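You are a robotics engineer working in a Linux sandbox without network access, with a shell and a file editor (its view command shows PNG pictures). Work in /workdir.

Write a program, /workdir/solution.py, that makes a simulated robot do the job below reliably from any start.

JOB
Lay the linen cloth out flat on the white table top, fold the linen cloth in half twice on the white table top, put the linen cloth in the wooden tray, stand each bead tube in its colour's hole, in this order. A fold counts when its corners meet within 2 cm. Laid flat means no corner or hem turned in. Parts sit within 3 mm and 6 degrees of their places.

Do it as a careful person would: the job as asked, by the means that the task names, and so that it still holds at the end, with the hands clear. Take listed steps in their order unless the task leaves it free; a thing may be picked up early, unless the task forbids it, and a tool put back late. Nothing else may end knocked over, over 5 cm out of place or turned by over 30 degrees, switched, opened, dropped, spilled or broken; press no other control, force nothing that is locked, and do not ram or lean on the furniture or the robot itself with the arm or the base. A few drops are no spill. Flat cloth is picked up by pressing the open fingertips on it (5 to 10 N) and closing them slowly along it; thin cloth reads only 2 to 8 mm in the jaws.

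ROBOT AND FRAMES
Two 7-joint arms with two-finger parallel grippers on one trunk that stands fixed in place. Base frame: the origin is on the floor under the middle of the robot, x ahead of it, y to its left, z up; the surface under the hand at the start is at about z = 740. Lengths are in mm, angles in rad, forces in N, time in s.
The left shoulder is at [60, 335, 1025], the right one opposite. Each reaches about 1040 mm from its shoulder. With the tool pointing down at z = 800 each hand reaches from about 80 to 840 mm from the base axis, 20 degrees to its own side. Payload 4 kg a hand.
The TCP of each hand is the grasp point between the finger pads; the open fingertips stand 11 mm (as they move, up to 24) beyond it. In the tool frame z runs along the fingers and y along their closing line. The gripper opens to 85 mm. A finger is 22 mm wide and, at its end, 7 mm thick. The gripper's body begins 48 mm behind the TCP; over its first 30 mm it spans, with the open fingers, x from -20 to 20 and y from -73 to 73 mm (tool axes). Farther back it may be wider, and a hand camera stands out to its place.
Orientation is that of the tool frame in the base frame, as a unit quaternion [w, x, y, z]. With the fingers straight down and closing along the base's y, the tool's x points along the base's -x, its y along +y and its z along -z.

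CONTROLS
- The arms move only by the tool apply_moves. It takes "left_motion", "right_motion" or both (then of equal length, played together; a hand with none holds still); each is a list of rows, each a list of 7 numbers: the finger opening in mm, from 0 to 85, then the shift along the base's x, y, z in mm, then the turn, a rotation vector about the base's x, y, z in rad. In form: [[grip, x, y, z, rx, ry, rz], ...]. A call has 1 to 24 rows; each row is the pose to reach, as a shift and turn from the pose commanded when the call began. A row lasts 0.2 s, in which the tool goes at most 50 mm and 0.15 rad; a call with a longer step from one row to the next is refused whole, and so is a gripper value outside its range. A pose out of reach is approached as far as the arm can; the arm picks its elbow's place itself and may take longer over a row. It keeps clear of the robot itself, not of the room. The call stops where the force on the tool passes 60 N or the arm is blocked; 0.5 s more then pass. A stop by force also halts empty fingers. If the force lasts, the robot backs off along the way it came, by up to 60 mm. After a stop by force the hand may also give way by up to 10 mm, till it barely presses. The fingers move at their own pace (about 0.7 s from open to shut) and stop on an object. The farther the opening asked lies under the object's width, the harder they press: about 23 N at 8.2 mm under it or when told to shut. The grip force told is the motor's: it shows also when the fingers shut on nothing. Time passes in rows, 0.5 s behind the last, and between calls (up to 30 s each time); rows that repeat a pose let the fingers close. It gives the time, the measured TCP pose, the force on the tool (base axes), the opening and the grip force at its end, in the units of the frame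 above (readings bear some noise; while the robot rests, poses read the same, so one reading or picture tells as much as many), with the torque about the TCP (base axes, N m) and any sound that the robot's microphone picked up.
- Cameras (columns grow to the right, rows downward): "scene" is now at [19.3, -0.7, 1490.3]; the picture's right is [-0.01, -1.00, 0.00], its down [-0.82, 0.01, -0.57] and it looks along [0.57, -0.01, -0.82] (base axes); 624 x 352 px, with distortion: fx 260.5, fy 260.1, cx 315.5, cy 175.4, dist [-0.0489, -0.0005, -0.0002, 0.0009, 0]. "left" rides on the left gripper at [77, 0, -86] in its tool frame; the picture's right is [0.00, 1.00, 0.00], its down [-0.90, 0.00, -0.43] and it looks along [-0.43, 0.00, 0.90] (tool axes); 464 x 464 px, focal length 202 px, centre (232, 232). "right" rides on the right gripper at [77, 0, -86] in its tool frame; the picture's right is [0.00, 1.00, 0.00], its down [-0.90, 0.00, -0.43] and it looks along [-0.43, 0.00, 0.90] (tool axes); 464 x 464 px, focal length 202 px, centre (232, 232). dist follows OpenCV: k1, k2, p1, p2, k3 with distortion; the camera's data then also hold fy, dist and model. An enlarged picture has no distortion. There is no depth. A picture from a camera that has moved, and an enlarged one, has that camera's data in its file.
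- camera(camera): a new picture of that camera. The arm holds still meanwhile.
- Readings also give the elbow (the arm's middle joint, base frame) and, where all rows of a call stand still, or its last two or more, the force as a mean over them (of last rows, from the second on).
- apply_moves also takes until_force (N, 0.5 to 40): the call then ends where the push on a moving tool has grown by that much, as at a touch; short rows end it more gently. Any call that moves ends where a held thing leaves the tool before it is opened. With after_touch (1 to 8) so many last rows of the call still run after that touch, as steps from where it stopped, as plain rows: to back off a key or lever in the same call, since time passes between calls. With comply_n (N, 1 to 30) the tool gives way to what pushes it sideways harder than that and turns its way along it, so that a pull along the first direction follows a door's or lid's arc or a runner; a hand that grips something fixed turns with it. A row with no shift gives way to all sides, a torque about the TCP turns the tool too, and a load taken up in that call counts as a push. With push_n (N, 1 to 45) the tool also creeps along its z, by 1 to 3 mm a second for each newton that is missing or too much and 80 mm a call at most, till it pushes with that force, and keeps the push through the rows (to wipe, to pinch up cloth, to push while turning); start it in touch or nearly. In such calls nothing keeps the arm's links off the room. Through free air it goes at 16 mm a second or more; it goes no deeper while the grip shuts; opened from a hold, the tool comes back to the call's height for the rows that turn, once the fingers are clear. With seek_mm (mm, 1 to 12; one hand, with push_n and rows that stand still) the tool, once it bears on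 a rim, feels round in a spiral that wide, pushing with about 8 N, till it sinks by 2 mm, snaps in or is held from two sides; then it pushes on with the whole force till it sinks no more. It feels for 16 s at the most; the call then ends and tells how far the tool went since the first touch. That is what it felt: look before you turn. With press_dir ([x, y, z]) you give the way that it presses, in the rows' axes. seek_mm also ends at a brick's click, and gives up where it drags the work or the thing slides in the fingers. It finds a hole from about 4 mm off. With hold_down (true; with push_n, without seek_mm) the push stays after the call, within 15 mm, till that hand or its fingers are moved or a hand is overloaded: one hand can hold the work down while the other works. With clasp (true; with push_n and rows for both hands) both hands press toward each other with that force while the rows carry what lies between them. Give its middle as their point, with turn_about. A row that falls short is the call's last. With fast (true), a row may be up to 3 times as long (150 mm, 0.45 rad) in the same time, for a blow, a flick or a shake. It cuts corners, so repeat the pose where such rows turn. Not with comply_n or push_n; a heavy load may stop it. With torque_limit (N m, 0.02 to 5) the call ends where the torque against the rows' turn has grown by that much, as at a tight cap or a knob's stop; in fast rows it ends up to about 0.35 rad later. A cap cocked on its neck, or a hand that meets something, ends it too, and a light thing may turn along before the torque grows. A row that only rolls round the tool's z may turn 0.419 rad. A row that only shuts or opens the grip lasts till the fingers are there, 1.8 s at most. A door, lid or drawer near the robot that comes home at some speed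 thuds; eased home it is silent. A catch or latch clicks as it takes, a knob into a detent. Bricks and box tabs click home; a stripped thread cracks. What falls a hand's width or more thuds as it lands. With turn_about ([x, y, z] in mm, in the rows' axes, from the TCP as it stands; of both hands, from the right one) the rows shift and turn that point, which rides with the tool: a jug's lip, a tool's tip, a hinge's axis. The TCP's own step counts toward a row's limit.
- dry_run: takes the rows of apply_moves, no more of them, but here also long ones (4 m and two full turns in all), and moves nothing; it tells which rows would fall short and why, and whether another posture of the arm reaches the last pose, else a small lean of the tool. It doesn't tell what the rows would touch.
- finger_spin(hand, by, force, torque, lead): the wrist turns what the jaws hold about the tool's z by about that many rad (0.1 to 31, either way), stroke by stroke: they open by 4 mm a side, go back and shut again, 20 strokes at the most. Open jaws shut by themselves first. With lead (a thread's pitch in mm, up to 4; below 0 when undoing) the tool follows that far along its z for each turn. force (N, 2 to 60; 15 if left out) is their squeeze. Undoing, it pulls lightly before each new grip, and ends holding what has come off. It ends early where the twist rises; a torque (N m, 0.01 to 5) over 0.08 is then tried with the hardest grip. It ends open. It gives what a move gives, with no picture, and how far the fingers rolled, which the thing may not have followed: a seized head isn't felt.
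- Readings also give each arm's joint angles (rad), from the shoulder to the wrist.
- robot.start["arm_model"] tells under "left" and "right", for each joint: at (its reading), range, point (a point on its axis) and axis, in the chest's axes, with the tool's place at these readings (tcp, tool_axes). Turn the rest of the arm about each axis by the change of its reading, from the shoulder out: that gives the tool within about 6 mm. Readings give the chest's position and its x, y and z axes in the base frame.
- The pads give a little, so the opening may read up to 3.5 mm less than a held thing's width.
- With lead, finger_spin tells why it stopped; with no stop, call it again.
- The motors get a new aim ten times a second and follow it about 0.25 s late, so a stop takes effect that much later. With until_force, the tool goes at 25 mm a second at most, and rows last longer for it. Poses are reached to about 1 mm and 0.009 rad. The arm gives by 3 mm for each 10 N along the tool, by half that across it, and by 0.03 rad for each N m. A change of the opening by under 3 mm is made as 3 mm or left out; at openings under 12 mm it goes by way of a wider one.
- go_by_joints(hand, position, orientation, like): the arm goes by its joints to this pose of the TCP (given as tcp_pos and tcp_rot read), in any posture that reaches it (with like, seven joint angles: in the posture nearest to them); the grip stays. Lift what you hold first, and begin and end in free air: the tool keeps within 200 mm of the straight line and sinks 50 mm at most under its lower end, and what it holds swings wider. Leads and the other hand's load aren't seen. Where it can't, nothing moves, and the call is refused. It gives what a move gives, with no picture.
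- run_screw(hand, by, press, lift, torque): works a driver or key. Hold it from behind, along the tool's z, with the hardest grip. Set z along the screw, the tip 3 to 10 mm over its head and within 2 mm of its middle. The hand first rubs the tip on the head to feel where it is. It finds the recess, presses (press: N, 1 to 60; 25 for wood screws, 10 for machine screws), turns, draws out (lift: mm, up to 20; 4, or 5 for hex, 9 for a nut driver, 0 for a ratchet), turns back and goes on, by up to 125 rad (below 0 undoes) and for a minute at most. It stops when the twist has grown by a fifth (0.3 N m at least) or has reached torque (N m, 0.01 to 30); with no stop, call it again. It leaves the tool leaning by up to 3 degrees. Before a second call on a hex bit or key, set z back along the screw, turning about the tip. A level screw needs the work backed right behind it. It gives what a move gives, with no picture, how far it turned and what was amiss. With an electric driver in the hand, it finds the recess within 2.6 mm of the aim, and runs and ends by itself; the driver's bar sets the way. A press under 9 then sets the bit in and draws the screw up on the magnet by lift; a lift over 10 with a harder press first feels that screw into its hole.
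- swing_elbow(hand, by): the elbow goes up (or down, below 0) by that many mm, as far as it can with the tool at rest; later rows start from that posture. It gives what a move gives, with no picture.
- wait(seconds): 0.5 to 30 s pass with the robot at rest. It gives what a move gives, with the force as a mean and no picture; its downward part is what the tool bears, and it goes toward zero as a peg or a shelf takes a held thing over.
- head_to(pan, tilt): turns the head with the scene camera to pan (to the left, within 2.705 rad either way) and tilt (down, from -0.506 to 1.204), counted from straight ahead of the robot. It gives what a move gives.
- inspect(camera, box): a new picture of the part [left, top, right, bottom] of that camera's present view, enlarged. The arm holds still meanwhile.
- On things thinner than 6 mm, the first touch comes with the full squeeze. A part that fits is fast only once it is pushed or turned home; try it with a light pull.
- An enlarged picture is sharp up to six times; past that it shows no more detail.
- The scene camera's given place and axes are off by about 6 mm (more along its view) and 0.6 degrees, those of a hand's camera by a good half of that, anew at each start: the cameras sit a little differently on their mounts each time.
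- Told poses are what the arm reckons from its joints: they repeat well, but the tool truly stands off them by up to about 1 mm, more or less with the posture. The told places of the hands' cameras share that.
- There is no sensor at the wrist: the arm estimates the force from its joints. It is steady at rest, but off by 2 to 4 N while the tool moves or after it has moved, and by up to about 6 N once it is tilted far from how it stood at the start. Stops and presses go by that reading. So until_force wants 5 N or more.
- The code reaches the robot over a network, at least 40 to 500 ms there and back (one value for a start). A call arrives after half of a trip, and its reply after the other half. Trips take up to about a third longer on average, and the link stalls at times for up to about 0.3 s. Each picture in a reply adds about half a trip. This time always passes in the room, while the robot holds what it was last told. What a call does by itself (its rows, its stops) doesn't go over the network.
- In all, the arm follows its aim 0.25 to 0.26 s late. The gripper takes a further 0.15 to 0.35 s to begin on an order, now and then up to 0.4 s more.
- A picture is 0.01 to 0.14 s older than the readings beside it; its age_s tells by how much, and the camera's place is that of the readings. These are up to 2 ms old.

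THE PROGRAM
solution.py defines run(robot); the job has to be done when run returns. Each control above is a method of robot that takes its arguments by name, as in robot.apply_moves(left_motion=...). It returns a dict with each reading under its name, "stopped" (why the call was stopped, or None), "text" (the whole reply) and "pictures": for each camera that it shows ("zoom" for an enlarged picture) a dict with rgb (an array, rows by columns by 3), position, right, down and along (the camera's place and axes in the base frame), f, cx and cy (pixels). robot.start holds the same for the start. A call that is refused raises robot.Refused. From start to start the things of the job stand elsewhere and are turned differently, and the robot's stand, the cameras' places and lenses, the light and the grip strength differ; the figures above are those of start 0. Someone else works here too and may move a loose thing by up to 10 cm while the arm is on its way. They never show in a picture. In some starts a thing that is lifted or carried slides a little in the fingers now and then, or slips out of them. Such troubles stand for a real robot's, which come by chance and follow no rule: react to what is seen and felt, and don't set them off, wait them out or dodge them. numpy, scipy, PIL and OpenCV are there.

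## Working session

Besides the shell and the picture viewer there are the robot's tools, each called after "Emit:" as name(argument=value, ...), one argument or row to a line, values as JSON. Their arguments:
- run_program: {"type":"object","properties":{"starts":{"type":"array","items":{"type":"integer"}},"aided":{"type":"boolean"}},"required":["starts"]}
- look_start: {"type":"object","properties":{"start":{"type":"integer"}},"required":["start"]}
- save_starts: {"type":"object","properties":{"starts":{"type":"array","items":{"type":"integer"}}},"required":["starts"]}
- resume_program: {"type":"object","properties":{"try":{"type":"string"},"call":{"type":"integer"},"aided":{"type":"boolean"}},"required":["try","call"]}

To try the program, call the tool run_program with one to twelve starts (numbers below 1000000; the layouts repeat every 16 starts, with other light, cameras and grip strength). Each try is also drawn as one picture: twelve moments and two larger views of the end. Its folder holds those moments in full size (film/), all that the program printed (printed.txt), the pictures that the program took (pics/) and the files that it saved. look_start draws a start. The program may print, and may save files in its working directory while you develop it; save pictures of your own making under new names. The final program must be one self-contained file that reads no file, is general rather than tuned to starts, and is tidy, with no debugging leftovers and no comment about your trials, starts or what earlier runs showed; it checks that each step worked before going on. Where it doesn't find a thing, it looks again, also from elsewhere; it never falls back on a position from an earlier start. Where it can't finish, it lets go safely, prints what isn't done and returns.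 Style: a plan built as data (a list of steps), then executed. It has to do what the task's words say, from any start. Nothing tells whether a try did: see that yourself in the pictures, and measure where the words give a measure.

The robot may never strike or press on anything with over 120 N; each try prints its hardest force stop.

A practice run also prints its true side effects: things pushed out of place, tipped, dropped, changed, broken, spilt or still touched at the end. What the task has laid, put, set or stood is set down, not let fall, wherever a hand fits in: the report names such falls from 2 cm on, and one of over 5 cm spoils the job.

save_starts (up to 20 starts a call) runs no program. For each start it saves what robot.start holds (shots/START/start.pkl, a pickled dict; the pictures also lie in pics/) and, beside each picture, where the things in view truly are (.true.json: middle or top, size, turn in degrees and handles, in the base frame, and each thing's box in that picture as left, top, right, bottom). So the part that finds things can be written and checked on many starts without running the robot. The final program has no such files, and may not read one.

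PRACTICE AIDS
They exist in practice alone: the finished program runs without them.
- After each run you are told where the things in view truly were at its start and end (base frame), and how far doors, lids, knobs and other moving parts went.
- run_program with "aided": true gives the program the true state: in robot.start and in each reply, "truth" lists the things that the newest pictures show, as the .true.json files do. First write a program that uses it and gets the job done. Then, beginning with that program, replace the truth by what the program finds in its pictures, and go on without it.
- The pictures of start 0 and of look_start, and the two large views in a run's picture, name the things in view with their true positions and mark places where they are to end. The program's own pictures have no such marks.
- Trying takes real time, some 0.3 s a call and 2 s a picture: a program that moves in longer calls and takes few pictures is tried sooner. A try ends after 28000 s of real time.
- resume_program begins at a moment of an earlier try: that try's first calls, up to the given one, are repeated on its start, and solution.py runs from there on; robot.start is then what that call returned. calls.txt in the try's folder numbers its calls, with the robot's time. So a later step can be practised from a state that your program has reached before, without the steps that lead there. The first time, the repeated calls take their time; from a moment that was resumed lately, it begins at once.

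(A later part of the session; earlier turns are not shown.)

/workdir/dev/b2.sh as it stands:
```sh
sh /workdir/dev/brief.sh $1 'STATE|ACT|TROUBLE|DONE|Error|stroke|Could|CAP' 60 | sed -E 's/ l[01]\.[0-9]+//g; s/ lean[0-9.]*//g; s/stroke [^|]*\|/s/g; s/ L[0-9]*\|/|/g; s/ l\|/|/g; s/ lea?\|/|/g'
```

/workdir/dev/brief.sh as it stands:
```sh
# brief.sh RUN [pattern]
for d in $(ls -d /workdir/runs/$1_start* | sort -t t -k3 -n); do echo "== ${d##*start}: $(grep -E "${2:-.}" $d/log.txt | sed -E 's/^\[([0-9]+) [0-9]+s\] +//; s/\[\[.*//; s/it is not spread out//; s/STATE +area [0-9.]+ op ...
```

Emit:
run_program(
  starts=[80,82,85,93,91,92,94,83,84,86,89,95],
  aided=true,
)

```text
start 80: the program ran to its end; ended at 452 s after 149 calls; force stops 0; side effects: none; picture: runs/074_start80/film.png
truly, at the start (base frame, mm): linen cloth middle [776.0, 144.0, 757.0], its own corners [[784.0, 238.0, 745.0], [760.0, 166.0, 742.0], [674.0, 103.0, 766.0], [895.0, 91.0, 741.0]], 34% lying open; white table top top [704.0, -35.0, 740.0], turned -135.0 degrees; wooden tray top [579.0, -111.0, 745.0], turned 63.0 degrees; wooden tray middle [556.0, -100.0, 754.0], turned 63.0 degrees; bead tube middle [415.0, 43.0, 768.0], turned 97.0 degrees; bead tube middle [368.0, -21.0, 768.0], turned 110.0 degrees; bead tube middle [479.0, -244.0, 768.0], turned -166.0 degrees; bead tube middle [319.0, -70.0, 768.0], turned -160.0 degrees
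truly, at the end (base frame, mm): linen cloth middle [679.0, 241.0, 740.0], its own corners [[540.0, 283.0, 717.0], [724.0, 101.0, 753.0], [735.0, 99.0, 746.0], [545.0, 283.0, 719.0]], 49% lying open; white table top top [704.0, -35.0, 740.0], turned -135.0 degrees; wooden tray top [579.0, -111.0, 745.0], turned 63.0 degrees; wooden tray middle [556.0, -100.0, 754.0], turned 63.0 degrees; bead tube middle [415.0, 43.0, 768.0], turned 97.0 degrees; bead tube middle [368.0, -21.0, 768.0], turned 110.0 degrees; bead tube middle [479.0, -244.0, 768.0], turned -166.0 degrees; bead tube middle [319.0, -70.0, 768.0], turned -160.0 degrees

start 82: the program ran to its end; ended at 582 s after 214 calls; force stops 0; side effects: none; picture: runs/074_start82/film.png
truly, at the start (base frame, mm): linen cloth middle [778.0, 224.0, 760.0], its own corners [[786.0, 315.0, 766.0], [762.0, 252.0, 742.0], [696.0, 223.0, 741.0], [881.0, 178.0, 741.0]], 27% lying open; white table top top [704.0, 36.0, 740.0], turned -135.0 degrees; wooden tray top [524.0, 110.0, 745.0], turned -128.0 degrees; wooden tray middle [544.0, 94.0, 754.0], turned -128.0 degrees; bead tube middle [562.0, -163.0, 768.0], turned 13.0 degrees; bead tube middle [432.0, -120.0, 768.0], turned -120.0 degrees; bead tube middle [692.0, -201.0, 768.0], turned -168.0 degrees; bead tube middle [744.0, -130.0, 768.0], turned 69.0 degrees
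truly, at the end (base frame, mm): linen cloth middle [683.0, 313.0, 741.0], its own corners [[731.0, 167.0, 741.0], [741.0, 174.0, 741.0], [559.0, 354.0, 715.0], [541.0, 359.0, 723.0]], 50% lying open; white table top top [704.0, 36.0, 740.0], turned -135.0 degrees; wooden tray top [524.0, 109.0, 745.0], turned -129.0 degrees; wooden tray middle [544.0, 93.0, 754.0], turned -129.0 degrees; bead tube middle [562.0, -163.0, 768.0], turned 13.0 degrees; bead tube middle [432.0, -120.0, 768.0], turned -120.0 degrees; bead tube middle [692.0, -201.0, 768.0], turned -168.0 degrees; bead tube middle [744.0, -130.0, 768.0], turned 69.0 degrees; door middle [298.0, -864.0, 999.0], turned to 0.0 degrees (shut 0.0, open 100.0)
truly, parts that move: door turns from 0 (shut) to 100 (open) degrees: 0 at the start, 0 to 0 on the way, 0 at the end

start 85: the program ran to its end; ended at 900 s after 380 calls; force stops 0; side effects: none; picture: runs/074_start85/film.png
truly, at the start (base frame, mm): linen cloth middle [796.0, 151.0, 758.0], its own corners [[816.0, 271.0, 760.0], [774.0, 167.0, 742.0], [711.0, 125.0, 741.0], [886.0, 130.0, 741.0]], 26% lying open; white table top top [704.0, -35.0, 740.0], turned -135.0 degrees; wooden tray top [706.0, -141.0, 745.0], turned 50.0 degrees; wooden tray middle [687.0, -125.0, 754.0], turned 50.0 degrees; bead tube middle [440.0, 8.0, 768.0], turned 75.0 degrees; bead tube middle [355.0, -72.0, 768.0], turned 60.0 degrees; bead tube middle [391.0, 32.0, 768.0], turned 27.0 degrees; bead tube middle [482.0, -46.0, 768.0], turned -118.0 degrees
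truly, at the end (base frame, mm): linen cloth middle [770.0, 125.0, 749.0], its own corners [[909.0, 3.0, 748.0], [758.0, 200.0, 746.0], [668.0, 154.0, 741.0], [850.0, 197.0, 743.0]], 49% lying open; white table top top [704.0, -35.0, 740.0], turned -135.0 degrees; wooden tray top [703.0, -151.0, 745.0], turned 51.0 degrees; wooden tray middle [684.0, -135.0, 754.0], turned 51.0 degrees; bead tube middle [440.0, 8.0, 768.0], turned 75.0 degrees; bead tube middle [355.0, -72.0, 768.0], turned 60.0 degrees; bead tube middle [391.0, 32.0, 768.0], turned 27.0 degrees; bead tube middle [482.0, -46.0, 768.0], turned -118.0 degrees; spooler parts board middle [999.0, 355.0, 757.0], turned -135.0 degrees; guide mast middle [1091.0, 320.0, 835.0], turned -135.0 degrees; cone holder middle [906.0, 392.0, 774.0], turned -135.0 degrees

start 93: the program ran to its end; ended at 550 s after 212 calls; force stops 0; side effects: none; picture: runs/074_start93/film.png
truly, at the start (base frame, mm): linen cloth middle [705.0, 270.0, 759.0], its own corners [[651.0, 339.0, 750.0], [668.0, 269.0, 743.0], [636.0, 232.0, 741.0], [800.0, 291.0, 741.0]], 24% lying open; white table top top [704.0, 36.0, 740.0], turned -135.0 degrees; wooden tray top [435.0, 55.0, 745.0], turned -52.0 degrees; wooden tray middle [455.0, 70.0, 754.0], turned -52.0 degrees; bead tube middle [355.0, -55.0, 768.0], turned 62.0 degrees; bead tube middle [680.0, 91.0, 768.0], turned 96.0 degrees; bead tube middle [544.0, -165.0, 768.0], turned -112.0 degrees; bead tube middle [597.0, -134.0, 768.0], turned -138.0 degrees
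truly, at the end (base frame, mm): linen cloth middle [680.0, 311.0, 740.0], its own corners [[735.0, 167.0, 741.0], [550.0, 352.0, 716.0], [552.0, 354.0, 718.0], [721.0, 168.0, 743.0]], 48% lying open; white table top top [704.0, 36.0, 740.0], turned -135.0 degrees; wooden tray top [435.0, 55.0, 745.0], turned -52.0 degrees; wooden tray middle [455.0, 70.0, 754.0], turned -52.0 degrees; bead tube middle [355.0, -55.0, 768.0], turned 62.0 degrees; bead tube middle [666.0, -19.0, 768.0], turned 90.0 degrees; bead tube middle [544.0, -165.0, 768.0], turned -112.0 degrees; bead tube middle [597.0, -134.0, 768.0], turned -138.0 degrees; door middle [298.0, -864.0, 999.0], turned to 0.0 degrees (shut 0.0, open 100.0)
truly, parts that move: door turns from 0 (shut) to 100 (open) degrees: 0 at the start, 0 to 0 on the way, 0 at the end

start 91: the program ran to its end; ended at 903 s after 368 calls; force stops 0; side effects: none; picture: runs/074_start91/film.png
truly, at the start (base frame, mm): linen cloth middle [579.0, 160.0, 759.0], its own corners [[495.0, 197.0, 754.0], [546.0, 131.0, 740.0], [539.0, 94.0, 741.0], [649.0, 191.0, 742.0]], 24% lying open; white table top top [673.0, -27.0, 740.0], turned -90.0 degrees; wooden tray top [741.0, -134.0, 745.0], turned 104.0 degrees; wooden tray middle [716.0, -140.0, 754.0], turned 104.0 degrees; bead tube middle [426.0, -204.0, 768.0], turned 117.0 degrees; bead tube middle [444.0, -262.0, 768.0], turned -89.0 degrees; bead tube middle [662.0, -316.0, 768.0], turned 34.0 degrees; bead tube middle [529.0, -280.0, 768.0], turned 64.0 degrees; cone holder middle [513.0, 418.0, 774.0], turned -90.0 degrees
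truly, at the end (base frame, mm): linen cloth middle [656.0, 164.0, 752.0], its own corners [[696.0, 105.0, 741.0], [576.0, 200.0, 741.0], [596.0, 174.0, 750.0], [715.0, 72.0, 743.0]], 33% lying open; white table top top [673.0, -27.0, 740.0], turned -90.0 degrees; wooden tray top [741.0, -134.0, 745.0], turned 104.0 degrees; wooden tray middle [716.0, -140.0, 754.0], turned 104.0 degrees; bead tube middle [426.0, -204.0, 768.0], turned 117.0 degrees; bead tube middle [444.0, -262.0, 768.0], turned -89.0 degrees; bead tube middle [662.0, -316.0, 768.0], turned 34.0 degrees; bead tube middle [529.0, -280.0, 768.0], turned 64.0 degrees; violet cord cone middle [693.0, 418.0, 813.0], turned -90.0 degrees; tension disc middle [577.0, 418.0, 762.0], turned -90.0 degrees; tension weight middle [629.0, 418.0, 759.0], turned -90.0 degrees; cone holder middle [513.0, 418.0, 774.0], turned -90.0 degrees; spooler parts board middle [605.0, 458.0, 757.0], turned -90.0 degrees; guide mast middle [695.0, 498.0, 835.0], turned -90.0 degrees; guide arm middle [604.0, 498.0, 765.0], turned -90.0 degrees; tension disc middle [511.0, 498.0, 762.0], turned -90.0 degrees

start 92: the program ran to its end; ended at 510 s after 235 calls; force stops 0; side effects: none; picture: runs/074_start92/film.png
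truly, at the start (base frame, mm): linen cloth middle [606.0, 96.0, 757.0], its own corners [[546.0, 201.0, 741.0], [580.0, 91.0, 741.0], [572.0, 19.0, 741.0], [670.0, 156.0, 741.0]], 28% lying open; white table top top [673.0, -77.0, 740.0], turned -90.0 degrees; wooden tray top [502.0, -189.0, 745.0], turned -87.0 degrees; wooden tray middle [527.0, -188.0, 754.0], turned -87.0 degrees; bead tube middle [482.0, -351.0, 768.0], turned -8.0 degrees; bead tube middle [419.0, -380.0, 768.0], turned 35.0 degrees; bead tube middle [584.0, -345.0, 768.0], turned -92.0 degrees; bead tube middle [655.0, -383.0, 768.0], turned -34.0 degrees
truly, at the end (base frame, mm): linen cloth middle [507.0, -178.0, 759.0], its own corners [[458.0, -272.0, 746.0], [479.0, -228.0, 747.0], [537.0, -157.0, 745.0], [456.0, -270.0, 747.0]], 26% lying open; white table top top [673.0, -77.0, 740.0], turned -90.0 degrees; wooden tray top [502.0, -189.0, 745.0], turned -87.0 degrees; wooden tray middle [527.0, -187.0, 754.0], turned -87.0 degrees; bead tube middle [615.0, -113.0, 774.0], turned 14.0 degrees; bead tube middle [618.0, -159.0, 774.0], turned 58.0 degrees; bead tube middle [619.0, -206.0, 774.0], turned -79.0 degrees; bead tube middle [622.0, -251.0, 774.0], turned -20.0 degrees; tension disc middle [511.0, 448.0, 762.0], turned -90.0 degrees; cone holder middle [513.0, 368.0, 774.0], turned -90.0 degrees; guide arm middle [604.0, 448.0, 765.0], turned -90.0 degrees; guide mast middle [695.0, 448.0, 835.0], turned -90.0 degrees; tension disc middle [577.0, 368.0, 762.0], turned -90.0 degrees; spooler parts board middle [605.0, 408.0, 757.0], turned -90.0 degrees; violet cord cone middle [693.0, 368.0, 813.0], turned -90.0 degrees; tension weight middle [629.0, 368.0, 759.0], turned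 -90.0 degrees

start 94: the program ran to its end; ended at 549 s after 223 calls; force stops 0; side effects: none; picture: runs/074_start94/film.png
truly, at the start (base frame, mm): linen cloth middle [570.0, 117.0, 758.0], its own corners [[493.0, 165.0, 757.0], [534.0, 122.0, 741.0], [550.0, 56.0, 754.0], [650.0, 192.0, 741.0]], 24% lying open; white table top top [673.0, -77.0, 740.0], turned -90.0 degrees; wooden tray top [655.0, -142.0, 745.0], turned -175.0 degrees; wooden tray middle [657.0, -166.0, 754.0], turned -175.0 degrees; bead tube middle [440.0, -317.0, 768.0], turned 3.0 degrees; bead tube middle [694.0, -344.0, 768.0], turned -85.0 degrees; bead tube middle [525.0, -322.0, 768.0], turned 91.0 degrees; bead tube middle [586.0, -379.0, 768.0], turned -142.0 degrees
truly, at the end (base frame, mm): linen cloth middle [652.0, -141.0, 753.0], its own corners [[613.0, -212.0, 746.0], [612.0, -206.0, 760.0], [608.0, -223.0, 754.0], [611.0, -216.0, 746.0]], 24% lying open; white table top top [673.0, -77.0, 740.0], turned -90.0 degrees; wooden tray top [655.0, -142.0, 745.0], turned -175.0 degrees; wooden tray middle [657.0, -167.0, 754.0], turned -175.0 degrees; bead tube middle [734.0, -252.0, 774.0], turned 15.0 degrees; bead tube middle [688.0, -256.0, 774.0], turned -76.0 degrees; bead tube middle [643.0, -261.0, 774.0], turned 92.0 degrees; bead tube middle [597.0, -265.0, 774.0], turned -130.0 degrees; tension disc middle [511.0, 448.0, 762.0], turned -90.0 degrees; cone holder middle [513.0, 368.0, 774.0], turned -90.0 degrees; guide arm middle [604.0, 448.0, 765.0], turned -90.0 degrees; guide mast middle [695.0, 448.0, 835.0], turned -90.0 degrees; tension disc middle [577.0, 368.0, 762.0], turned -90.0 degrees; spooler parts board middle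 [605.0, 408.0, 757.0], turned -90.0 degrees; violet cord cone middle [693.0, 368.0, 813.0], turned -90.0 degrees; tension weight middle [629.0, 368.0, 759.0], turned -90.0 degrees

start 83: the program ran to its end; ended at 532 s after 226 calls; force stops 0; side effects: none; picture: runs/074_start83/film.png
truly, at the start (base frame, mm): linen cloth middle [661.0, 131.0, 759.0], its own corners [[594.0, 188.0, 759.0], [635.0, 125.0, 741.0], [608.0, 78.0, 741.0], [745.0, 173.0, 741.0]], 23% lying open; white table top top [723.0, -27.0, 740.0], turned -90.0 degrees; wooden tray top [730.0, -102.0, 745.0], turned 121.0 degrees; wooden tray middle [708.0, -115.0, 754.0], turned 121.0 degrees; bead tube middle [702.0, -291.0, 768.0], turned 14.0 degrees; bead tube middle [521.0, -319.0, 768.0], turned 145.0 degrees; bead tube middle [752.0, -297.0, 768.0], turned 27.0 degrees; bead tube middle [510.0, -213.0, 768.0], turned 26.0 degrees; cone holder middle [563.0, 418.0, 774.0], turned -90.0 degrees; tension disc middle [627.0, 418.0, 762.0], turned -90.0 degrees; tension weight middle [679.0, 418.0, 759.0], turned -90.0 degrees; violet cord cone middle [743.0, 418.0, 813.0], turned -90.0 degrees; tension disc middle [561.0, 498.0, 762.0], turned -90.0 degrees; spooler parts board middle [655.0, 458.0, 757.0], turned -90.0 degrees; guide arm middle [654.0, 498.0, 765.0], turned -90.0 degrees; guide mast middle [745.0, 498.0, 835.0], turned -90.0 degrees
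truly, at the end (base frame, mm): linen cloth middle [723.0, -101.0, 756.0], its own corners [[732.0, -176.0, 746.0], [728.0, -191.0, 751.0], [738.0, -194.0, 748.0], [725.0, -183.0, 746.0]], 24% lying open; white table top top [723.0, -27.0, 740.0], turned -90.0 degrees; wooden tray top [730.0, -102.0, 745.0], turned 121.0 degrees; wooden tray middle [708.0, -115.0, 754.0], turned 121.0 degrees; bead tube middle [665.0, -221.0, 774.0], turned 20.0 degrees; bead tube middle [641.0, -182.0, 774.0], turned 158.0 degrees; bead tube middle [618.0, -143.0, 774.0], turned 43.0 degrees; bead tube middle [595.0, -103.0, 774.0], turned 34.0 degrees; tension disc middle [561.0, 498.0, 762.0], turned -90.0 degrees; cone holder middle [563.0, 418.0, 774.0], turned -90.0 degrees; tension disc middle [627.0, 418.0, 762.0], turned -90.0 degrees; guide arm middle [654.0, 498.0, 765.0], turned -90.0 degrees; spooler parts board middle [655.0, 458.0, 757.0], turned -90.0 degrees; guide mast middle [745.0, 498.0, 835.0], turned -90.0 degrees; tension weight middle [679.0, 418.0, 759.0], turned -90.0 degrees; violet cord cone middle [743.0, 418.0, 813.0], turned -90.0 degrees

start 84: the program ran to its end; ended at 903 s after 378 calls; force stops 0; side effects: kit green is still touched; picture: runs/074_start84/film.png
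truly, at the start (base frame, mm): linen cloth middle [567.0, 162.0, 760.0], its own corners [[488.0, 203.0, 762.0], [552.0, 154.0, 741.0], [514.0, 107.0, 741.0], [656.0, 209.0, 741.0]], 23% lying open; white table top top [672.0, 23.0, 740.0], turned -90.0 degrees; wooden tray top [670.0, -54.0, 745.0], turned 165.0 degrees; wooden tray middle [663.0, -78.0, 754.0], turned 165.0 degrees; bead tube middle [460.0, -34.0, 768.0], turned -60.0 degrees; bead tube middle [493.0, -203.0, 768.0], turned -27.0 degrees; bead tube middle [737.0, -282.0, 768.0], turned -27.0 degrees; bead tube middle [562.0, -262.0, 768.0], turned 70.0 degrees; cone holder middle [513.0, 468.0, 774.0], turned -90.0 degrees; tension disc middle [577.0, 468.0, 762.0], turned -90.0 degrees; violet cord cone middle [693.0, 468.0, 813.0], turned -90.0 degrees; tension weight middle [629.0, 468.0, 759.0], turned -90.0 degrees; spooler parts board middle [605.0, 508.0, 757.0], turned -90.0 degrees
truly, at the end (base frame, mm): linen cloth middle [672.0, -50.0, 759.0], its own corners [[610.0, -117.0, 752.0], [605.0, -110.0, 752.0], [604.0, -111.0, 748.0], [661.0, -95.0, 745.0]], 22% lying open; white table top top [672.0, 23.0, 740.0], turned -90.0 degrees; wooden tray top [669.0, -54.0, 745.0], turned 165.0 degrees; wooden tray middle [663.0, -79.0, 754.0], turned 165.0 degrees; bead tube middle [706.0, -185.0, 774.0], turned -84.0 degrees; bead tube middle [662.0, -174.0, 803.0], turned -29.0 degrees; bead tube middle [737.0, -282.0, 768.0], turned -27.0 degrees; bead tube middle [562.0, -262.0, 768.0], turned 70.0 degrees; cone holder middle [513.0, 468.0, 774.0], turned -90.0 degrees; tension disc middle [511.0, 548.0, 762.0], turned -90.0 degrees; tension disc middle [577.0, 468.0, 762.0], turned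 -90.0 degrees; guide arm middle [604.0, 548.0, 765.0], turned -90.0 degrees; guide mast middle [695.0, 548.0, 835.0], turned -90.0 degrees; violet cord cone middle [693.0, 468.0, 813.0], turned -90.0 degrees; tension weight middle [629.0, 468.0, 759.0], turned -90.0 degrees; spooler parts board middle [605.0, 508.0, 757.0], turned -90.0 degrees

start 86: the program ran to its end; ended at 541 s after 228 calls; force stops 0; side effects: none; picture: runs/074_start86/film.png
truly, at the start (base frame, mm): linen cloth middle [598.0, 176.0, 760.0], its own corners [[524.0, 236.0, 767.0], [574.0, 170.0, 743.0], [555.0, 97.0, 741.0], [676.0, 229.0, 741.0]], 23% lying open; white table top top [722.0, 23.0, 740.0], turned -90.0 degrees; wooden tray top [685.0, -103.0, 745.0], turned -87.0 degrees; wooden tray middle [710.0, -102.0, 754.0], turned -87.0 degrees; bead tube middle [778.0, -258.0, 768.0], turned -147.0 degrees; bead tube middle [500.0, -199.0, 768.0], turned 26.0 degrees; bead tube middle [712.0, -270.0, 768.0], turned -119.0 degrees; bead tube middle [520.0, -245.0, 768.0], turned 97.0 degrees
truly, at the end (base frame, mm): linen cloth middle [675.0, -97.0, 751.0], its own corners [[624.0, -175.0, 748.0], [627.0, -169.0, 746.0], [629.0, -175.0, 750.0], [634.0, -178.0, 748.0]], 25% lying open; white table top top [722.0, 23.0, 740.0], turned -90.0 degrees; wooden tray top [685.0, -103.0, 745.0], turned -87.0 degrees; wooden tray middle [710.0, -102.0, 754.0], turned -87.0 degrees; bead tube middle [799.0, -27.0, 774.0], turned -130.0 degrees; bead tube middle [801.0, -74.0, 774.0], turned 29.0 degrees; bead tube middle [804.0, -119.0, 774.0], turned -108.0 degrees; bead tube middle [806.0, -165.0, 774.0], turned 100.0 degrees; cone holder middle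 [563.0, 468.0, 774.0], turned -90.0 degrees; tension disc middle [561.0, 548.0, 762.0], turned -90.0 degrees; tension disc middle [627.0, 468.0, 762.0], turned -90.0 degrees; guide arm middle [654.0, 548.0, 765.0], turned -90.0 degrees; spooler parts board middle [655.0, 508.0, 757.0], turned -90.0 degrees; tension weight middle [679.0, 468.0, 759.0], turned -90.0 degrees; guide mast middle [745.0, 548.0, 835.0], turned -90.0 degrees; violet cord cone middle [743.0, 468.0, 813.0], turned -90.0 degrees

start 89: the program ran to its end; ended at 902 s after 314 calls; force stops 0; side effects: none; picture: runs/074_start89/film.png
truly, at the start (base frame, mm): linen cloth middle [646.0, 210.0, 759.0], its own corners [[570.0, 267.0, 770.0], [619.0, 205.0, 743.0], [597.0, 145.0, 741.0], [725.0, 242.0, 741.0]], 24% lying open; white table top top [772.0, 23.0, 740.0], turned -90.0 degrees; wooden tray top [619.0, -59.0, 745.0], turned -88.0 degrees; wooden tray middle [644.0, -59.0, 754.0], turned -88.0 degrees; bead tube middle [613.0, -240.0, 768.0], turned -176.0 degrees; bead tube middle [538.0, -281.0, 768.0], turned 158.0 degrees; bead tube middle [722.0, -238.0, 768.0], turned 44.0 degrees; bead tube middle [526.0, -231.0, 768.0], turned -52.0 degrees; cone holder middle [613.0, 468.0, 774.0], turned -90.0 degrees; tension disc middle [677.0, 468.0, 762.0], turned -90.0 degrees
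truly, at the end (base frame, mm): linen cloth middle [493.0, 201.0, 741.0], its own corners [[437.0, 137.0, 720.0], [448.0, 143.0, 714.0], [437.0, 132.0, 741.0], [433.0, 134.0, 731.0]], 26% lying open; white table top top [772.0, 23.0, 740.0], turned -90.0 degrees; wooden tray top [621.0, -61.0, 745.0], turned -89.0 degrees; wooden tray middle [646.0, -60.0, 754.0], turned -89.0 degrees; bead tube middle [613.0, -240.0, 768.0], turned -176.0 degrees; bead tube middle [538.0, -281.0, 768.0], turned 158.0 degrees; bead tube middle [722.0, -238.0, 768.0], turned 44.0 degrees; bead tube middle [526.0, -231.0, 768.0], turned -52.0 degrees; cone holder middle [613.0, 468.0, 774.0], turned -90.0 degrees; tension disc middle [611.0, 548.0, 762.0], turned -90.0 degrees; tension disc middle [677.0, 468.0, 762.0], turned -90.0 degrees; guide arm middle [704.0, 548.0, 765.0], turned -90.0 degrees; spooler parts board middle [705.0, 508.0, 757.0], turned -90.0 degrees; tension weight middle [729.0, 468.0, 759.0], turned -90.0 degrees; guide mast middle [795.0, 548.0, 835.0], turned -90.0 degrees; violet cord cone middle [793.0, 468.0, 813.0], turned -90.0 degrees

start 95: the program ran to its end; ended at 902 s after 326 calls; force stops 0; side effects: none; picture: runs/074_start95/film.png
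truly, at the start (base frame, mm): linen cloth middle [643.0, 272.0, 758.0], its own corners [[610.0, 366.0, 744.0], [607.0, 282.0, 740.0], [595.0, 244.0, 746.0], [739.0, 332.0, 741.0]], 28% lying open; white table top top [722.0, 73.0, 740.0], turned -90.0 degrees; wooden tray top [625.0, 13.0, 745.0], turned 167.0 degrees; wooden tray middle [620.0, -12.0, 754.0], turned 167.0 degrees; bead tube middle [477.0, -177.0, 768.0], turned -67.0 degrees; bead tube middle [558.0, -198.0, 768.0], turned -11.0 degrees; bead tube middle [660.0, -238.0, 768.0], turned -35.0 degrees; bead tube middle [511.0, -239.0, 768.0], turned -113.0 degrees
truly, at the end (base frame, mm): linen cloth middle [516.0, 250.0, 741.0], its own corners [[390.0, 193.0, 715.0], [383.0, 189.0, 736.0], [654.0, 182.0, 744.0], [649.0, 182.0, 741.0]], 49% lying open; white table top top [722.0, 73.0, 740.0], turned -90.0 degrees; wooden tray top [627.0, 7.0, 745.0], turned 166.0 degrees; wooden tray middle [620.0, -17.0, 754.0], turned 166.0 degrees; bead tube middle [477.0, -177.0, 768.0], turned -67.0 degrees; bead tube middle [558.0, -198.0, 768.0], turned -11.0 degrees; bead tube middle [660.0, -238.0, 768.0], turned -35.0 degrees; bead tube middle [511.0, -239.0, 768.0], turned -113.0 degrees; cone holder middle [563.0, 518.0, 774.0], turned -90.0 degrees; tension disc middle [561.0, 598.0, 762.0], turned -90.0 degrees; tension disc middle [627.0, 518.0, 762.0], turned -90.0 degrees; tension weight middle [679.0, 518.0, 759.0], turned -90.0 degrees; guide arm middle [654.0, 598.0, 765.0], turned -90.0 degrees; spooler parts board middle [655.0, 558.0, 757.0], turned -90.0 degrees; violet cord cone middle [743.0, 518.0, 813.0], turned -90.0 degrees; guide mast middle [745.0, 598.0, 835.0], turned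 -90.0 degrees
```

```bash
cd /workdir; ls src; wc -l src/*; sh dev/b2.sh 074 2>&1 | cut -c1-220 | head -150
```

```text
a_head.py
b_geom.py
c_picture.py
d_things.py
e_outline.py
f_arms.py
g_bench.py
h_handle.py
i_flat.py
j_folds.py
k_tubes.py
l_plan.py
   70 src/a_head.py
  140 src/b_geom.py
   94 src/c_picture.py
  122 src/d_things.py
  146 src/e_outline.py
  275 src/f_arms.py
  162 src/g_bench.py
  169 src/h_handle.py
  293 src/i_flat.py
  328 src/j_folds.py
  197 src/k_tubes.py
   65 src/l_plan.py
 2061 total
== 80: -> 0.34  |away l c3@1 a89 r c2@7 a71|-> 0.93  |ss-> 0.98 FLAT |-> 0.5  |-> 0.51  |Could not fold the cloth in half again: the left hand fell s|-> 0.51  |-> 0.49  |Could not fold the cloth in half again: the left h
== 82: -> 0.27  |away l c3@2 a96 r c2@24 a122|-> 0.69  |away l c2@19 a98 r c1@0 a91|TROUBLE the left hand fell short of its aim|-> 0.69  |away l c3@3 a101 r c2@19 a100|-> 0.78  |ss-> 0.88  |sss-> 0.84  |away l c2@0 a75 r
== 83: -> 0.23  |away l c3@9 a57 r c2@2 a82|-> 0.62  |away l c0@3 a88 r c3@1 a86|-> 0.69  |away l c1@1 a95 r c0@2 a100|-> 0.91  |ss-> 0.96 FLAT |-> 0.51  |-> 0.5  |-> 0.27  |-> 0.25  |-> 0.24  |
== 84: -> 0.23  |away l c0@7 a143 r c3@15 a57|-> 0.42  |away l c1@0 a93 r c3@1 a95|-> 0.38  |toward l c0@0 a90 r c3@7 a94|-> 0.37  |away l c0@0 a90 r c1@0 a85|-> 0.38  |kite l c3@1 a130|-> 0.38  |away l c3@0 a92 r c2@65 
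== 85: -> 0.26  |away l c3@26 a62 r c2@3 a93|-> 0.41  |away l c0@53 a92 r c2@0 a175|-> 0.28  |toward l c3@3 a94 r c2@3 a142|-> 0.37  |away l c0@2 a103 r c2@2 a135|-> 0.36  |kite l c0@1 a90|-> 0.42  |away l c0@58 a132 r c
== 86: -> 0.23  |away l c3@34 a89 r c2@1 a84|-> 0.68  |toward l c0@1 a89 r c1@1 a91|-> 0.87  |away l c2@3 a90 r c1@0 a76|-> 0.96 a corner is turned in |ss-> 0.98 FLAT |-> 0.52  |-> 0.51  |-> 0.27  |-> 0.25  |-> 0.25  |
== 89: -> 0.24  |away l c3@33 a71 r c2@3 a81|TROUBLE a move was stopped: stopped in row 1 (left hand): th|-> 0.45  |away l c2@38 a75 r c1@65 a91|-> 0.63  |toward l c3@10 a132 r c0@2 a92|-> 0.89  |ss-> 0.93  |away l c3@1 
== 91: -> 0.24  |away l c3@48 a83 r c2@2 a84|-> 0.6  |away l c2@38 a121 r c1@65 a88|TROUBLE the pinch came up empty|-> 0.55  |away l c2@1 a84 r c1@64 a63|-> 0.47  |away l c1@73 a71 r c0@38 a94|-> 0.68  |away l c0@0 a98 r
== 92: -> 0.28  |toward l c0@1 a88 r c2@1 a90|-> 0.36  |away l c3@55 a83 r c2@1 a77|-> 0.69  |toward l c0@3 a86 r c1@2 a93|-> 0.94  |ss-> 0.96 FLAT |-> 0.51  |-> 0.48  |-> 0.28  |-> 0.26  |-> 0.26  |
== 93: -> 0.24  |-> 0.24  |away l c3@27 a75 r c2@2 a87|-> 0.78  |away l c2@34 a89 r c1@3 a91|-> 0.87  |ss-> 0.84  |away l c1@2 a76 r c0@4 a90|-> 0.93  |ss-> 0.96 FLAT |-> 0.52  |-> 0.5  |Could not fold the cloth in half 
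== 94: -> 0.24  |away l c3@1 a89 r c2@30 a102|-> 0.59  |away l c0@2 a89 r c3@0 a99|-> 0.9  |away l c1@8 a136 r c0@0 a88|-> 0.94  |ss-> 0.97 FLAT |-> 0.52  |-> 0.51  |-> 0.26  |-> 0.26  |-> 0.24  |
== 95: -> 0.28  |away l c3@1 a90 r c2@78 a90|-> 0.76  |away l c0@2 a89 r c3@14 a76|-> 0.91  |away l c1@2 a104 r c0@3 a97|TROUBLE the pinch came up empty|-> 0.87  |away l c1@4 a79 r c0@1 a83|-> 0.86  |ss-> 0.94 FLAT |-> 0
```

```bash
cd /workdir; cat dev/b2.sh; cat dev/brief.sh; cat dev/final.sh; cat dev/mk.sh; for s in 80 82 93; do echo == $s; grep -E 'STOPPED|SHORT|Could|not done|Trouble' runs/074_start$s/log.txt | cut -c1-300; done
```

```text
sh /workdir/dev/brief.sh $1 'STATE|ACT|TROUBLE|DONE|Error|stroke|Could|CAP' 60 | sed -E 's/ l[01]\.[0-9]+//g; s/ lean[0-9.]*//g; s/stroke [^|]*\|/s/g; s/ L[0-9]*\|/|/g; s/ l\|/|/g; s/ lea?\|/|/g'
# brief.sh RUN [pattern]
for d in $(ls -d /workdir/runs/$1_start* | sort -t t -k3 -n); do echo "== ${d##*start}: $(grep -E "${2:-.}" $d/log.txt | sed -E 's/^\[([0-9]+) [0-9]+s\] +//; s/\[\[.*//; s/it is not spread out//; s/STATE +area [0-9.]+ open/->/; s/ACT //; s/ lean0.0//g' | cut -c1-${3:-110} | tr '\n' '|')"; done
cd /workdir; cat src/[a-z]_*.py | grep -v '#D$' | python3 -c "import sys; sys.stdout.write(sys.stdin.read().rstrip()+'\n')" > ${1:-solution.py} && python3 -m py_compile ${1:-solution.py}
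cd /workdir; cat src/[a-z]_*.py dev/hook.py /tmp/mounts.py /tmp/exp.py > solution.py && python3 -m py_compile solution.py
== 80
[82 224s] SHORT ['left hand out of reach, approached as far as the arm can: row 4 (row 4: joint 6 at its end (1 is at the shoulder); short by 19.0 mm and 0.035 rad)']
[82 224s] Could not fold the cloth in half again: the left hand fell short of its aim.
[98 290s] SHORT ['left hand out of reach, approached as far as the arm can: row 4 (row 4: joint 6 at its end (1 is at the shoulder); short by 20.0 mm and 0.035 rad)']
[98 290s] Could not fold the cloth in half again: the left hand fell short of its aim.
[106 314s] SHORT ['left hand out of reach, approached as far as the arm can: row 4 (row 4: joint 6 at its end (1 is at the shoulder); short by 20.0 mm and 0.035 rad)']
[106 314s] Could not fold the cloth in half again: the left hand fell short of its aim.
[114 341s] SHORT ['left hand out of reach, approached as far as the arm can: row 4 (row 4: joint 6 at its end (1 is at the shoulder); short by 10.0 mm and 0.035 rad)']
[114 341s] Could not fold the cloth in half again: the left hand fell short of its aim.
[122 367s] SHORT ['left hand out of reach, approached as far as the arm can: row 4 (row 4: joint 6 at its end (1 is at the shoulder); short by 11.0 mm and 0.035 rad)']
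[122 367s] Could not fold the cloth in half again: the left hand fell short of its aim.
[130 392s] SHORT ['left hand out of reach, approached as far as the arm can: row 4 (row 4: joint 6 at its end (1 is at the shoulder); short by 9.0 mm and 0.017 rad)']
[130 392s] Could not fold the cloth in half again: the left hand fell short of its aim.
[138 416s] SHORT ['left hand out of reach, approached as far as the arm can: row 4 (row 4: joint 6 at its end (1 is at the shoulder); short by 20.0 mm and 0.035 rad)']
[138 416s] Could not fold the cloth in half again: the left hand fell short of its aim.
[146 440s] SHORT ['left hand out of reach, approached as far as the arm can: row 4 (row 4: joint 6 at its end (1 is at the shoulder); short by 10.0 mm and 0.017 rad)']
[146 440s] Could not fold the cloth in half again: the left hand fell short of its aim.
== 82
[51 127s] SHORT ['left hand out of reach, approached as far as the arm can: row 2 (row 2: the arm would meet the other arm; short by 19.0 mm and 0.0 rad)']
[155 413s] SHORT ['left hand out of reach, approached as far as the arm can: row 3 (row 3: joint 6 at its end (1 is at the shoulder); short by 21.0 mm and 0.07 rad)']
[155 413s] Could not fold the cloth in half again: the left hand fell short of its aim.
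[163 436s] SHORT ['left hand out of reach, approached as far as the arm can: row 2 (row 2: joint 6 at its end (1 is at the shoulder); short by 41.0 mm and 0.105 rad)']
[163 436s] Could not fold the cloth in half again: the left hand fell short of its aim.
[171 458s] SHORT ['left hand out of reach, approached as far as the arm can: row 2 (row 2: joint 6 at its end (1 is at the shoulder); short by 29.0 mm and 0.07 rad)']
[171 458s] Could not fold the cloth in half again: the left hand fell short of its aim.
[179 479s] SHORT ['left hand out of reach, approached as far as the arm can: row 2 (row 2: joint 6 at its end (1 is at the shoulder); short by 38.0 mm and 0.087 rad)']
[179 479s] Could not fold the cloth in half again: the left hand fell short of its aim.
[187 502s] SHORT ['left hand out of reach, approached as far as the arm can: row 2 (row 2: joint 6 at its end (1 is at the shoulder); short by 29.0 mm and 0.07 rad)']
[187 502s] Could not fold the cloth in half again: the left hand fell short of its aim.
[195 524s] SHORT ['left hand out of reach, approached as far as the arm can: row 2 (row 2: joint 6 at its end (1 is at the shoulder); short by 29.0 mm and 0.07 rad)']
[195 524s] Could not fold the cloth in half again: the left hand fell short of its aim.
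[203 547s] SHORT ['left hand out of reach, approached as far as the arm can: row 2 (row 2: joint 6 at its end (1 is at the shoulder); short by 29.0 mm and 0.07 rad)']
[203 547s] Could not fold the cloth in half again: the left hand fell short of its aim.
[211 571s] SHORT ['left hand out of reach, approached as far as the arm can: row 2 (row 2: joint 6 at its end (1 is at the shoulder); short by 33.0 mm and 0.087 rad)']
[211 571s] Could not fold the cloth in half again: the left hand fell short of its aim.
== 93
[144 354s] SHORT ['left hand out of reach, approached as far as the arm can: row 2 (row 2: joint 6 at its end (1 is at the shoulder); short by 31.0 mm and 0.052 rad)']
[144 354s] Could not fold the cloth in half again: the left hand fell short of its aim.
[160 397s] SHORT ['left hand out of reach, approached as far as the arm can: row 2 (row 2: joint 6 at its end (1 is at the shoulder); short by 31.0 mm and 0.052 rad)']
[160 397s] Could not fold the cloth in half again: the left hand fell short of its aim.
[168 420s] SHORT ['left hand out of reach, approached as far as the arm can: row 2 (row 2: joint 6 at its end (1 is at the shoulder); short by 31.0 mm and 0.052 rad)']
[168 420s] Could not fold the cloth in half again: the left hand fell short of its aim.
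[176 445s] SHORT ['left hand out of reach, approached as far as the arm can: row 3 (row 3: joint 6 at its end (1 is at the shoulder); short by 37.0 mm and 0.087 rad)']
[176 445s] Could not fold the cloth in half again: the left hand fell short of its aim.
[184 468s] SHORT ['left hand out of reach, approached as far as the arm can: row 4 (row 4: joint 6 at its end (1 is at the shoulder); short by 11.0 mm and 0.052 rad)']
[184 468s] Could not fold the cloth in half again: the left hand fell short of its aim.
[192 492s] SHORT ['left hand out of reach, approached as far as the arm can: row 3 (row 3: joint 6 at its end (1 is at the shoulder); short by 28.0 mm and 0.07 rad)']
[192 492s] Could not fold the cloth in half again: the left hand fell short of its aim.
[200 514s] SHORT ['left hand out of reach, approached as far as the arm can: row 3 (row 3: joint 6 at its end (1 is at the shoulder); short by 38.0 mm and 0.122 rad)']
[200 514s] Could not fold the cloth in half again: the left hand fell short of its aim.
[209 540s] SHORT ['left hand out of reach, approached as far as the arm can: row 3 (row 3: joint 6 at its end (1 is at the shoulder); short by 29.0 mm and 0.087 rad)']
[209 540s] Could not fold the cloth in half again: the left hand fell short of its aim.
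```

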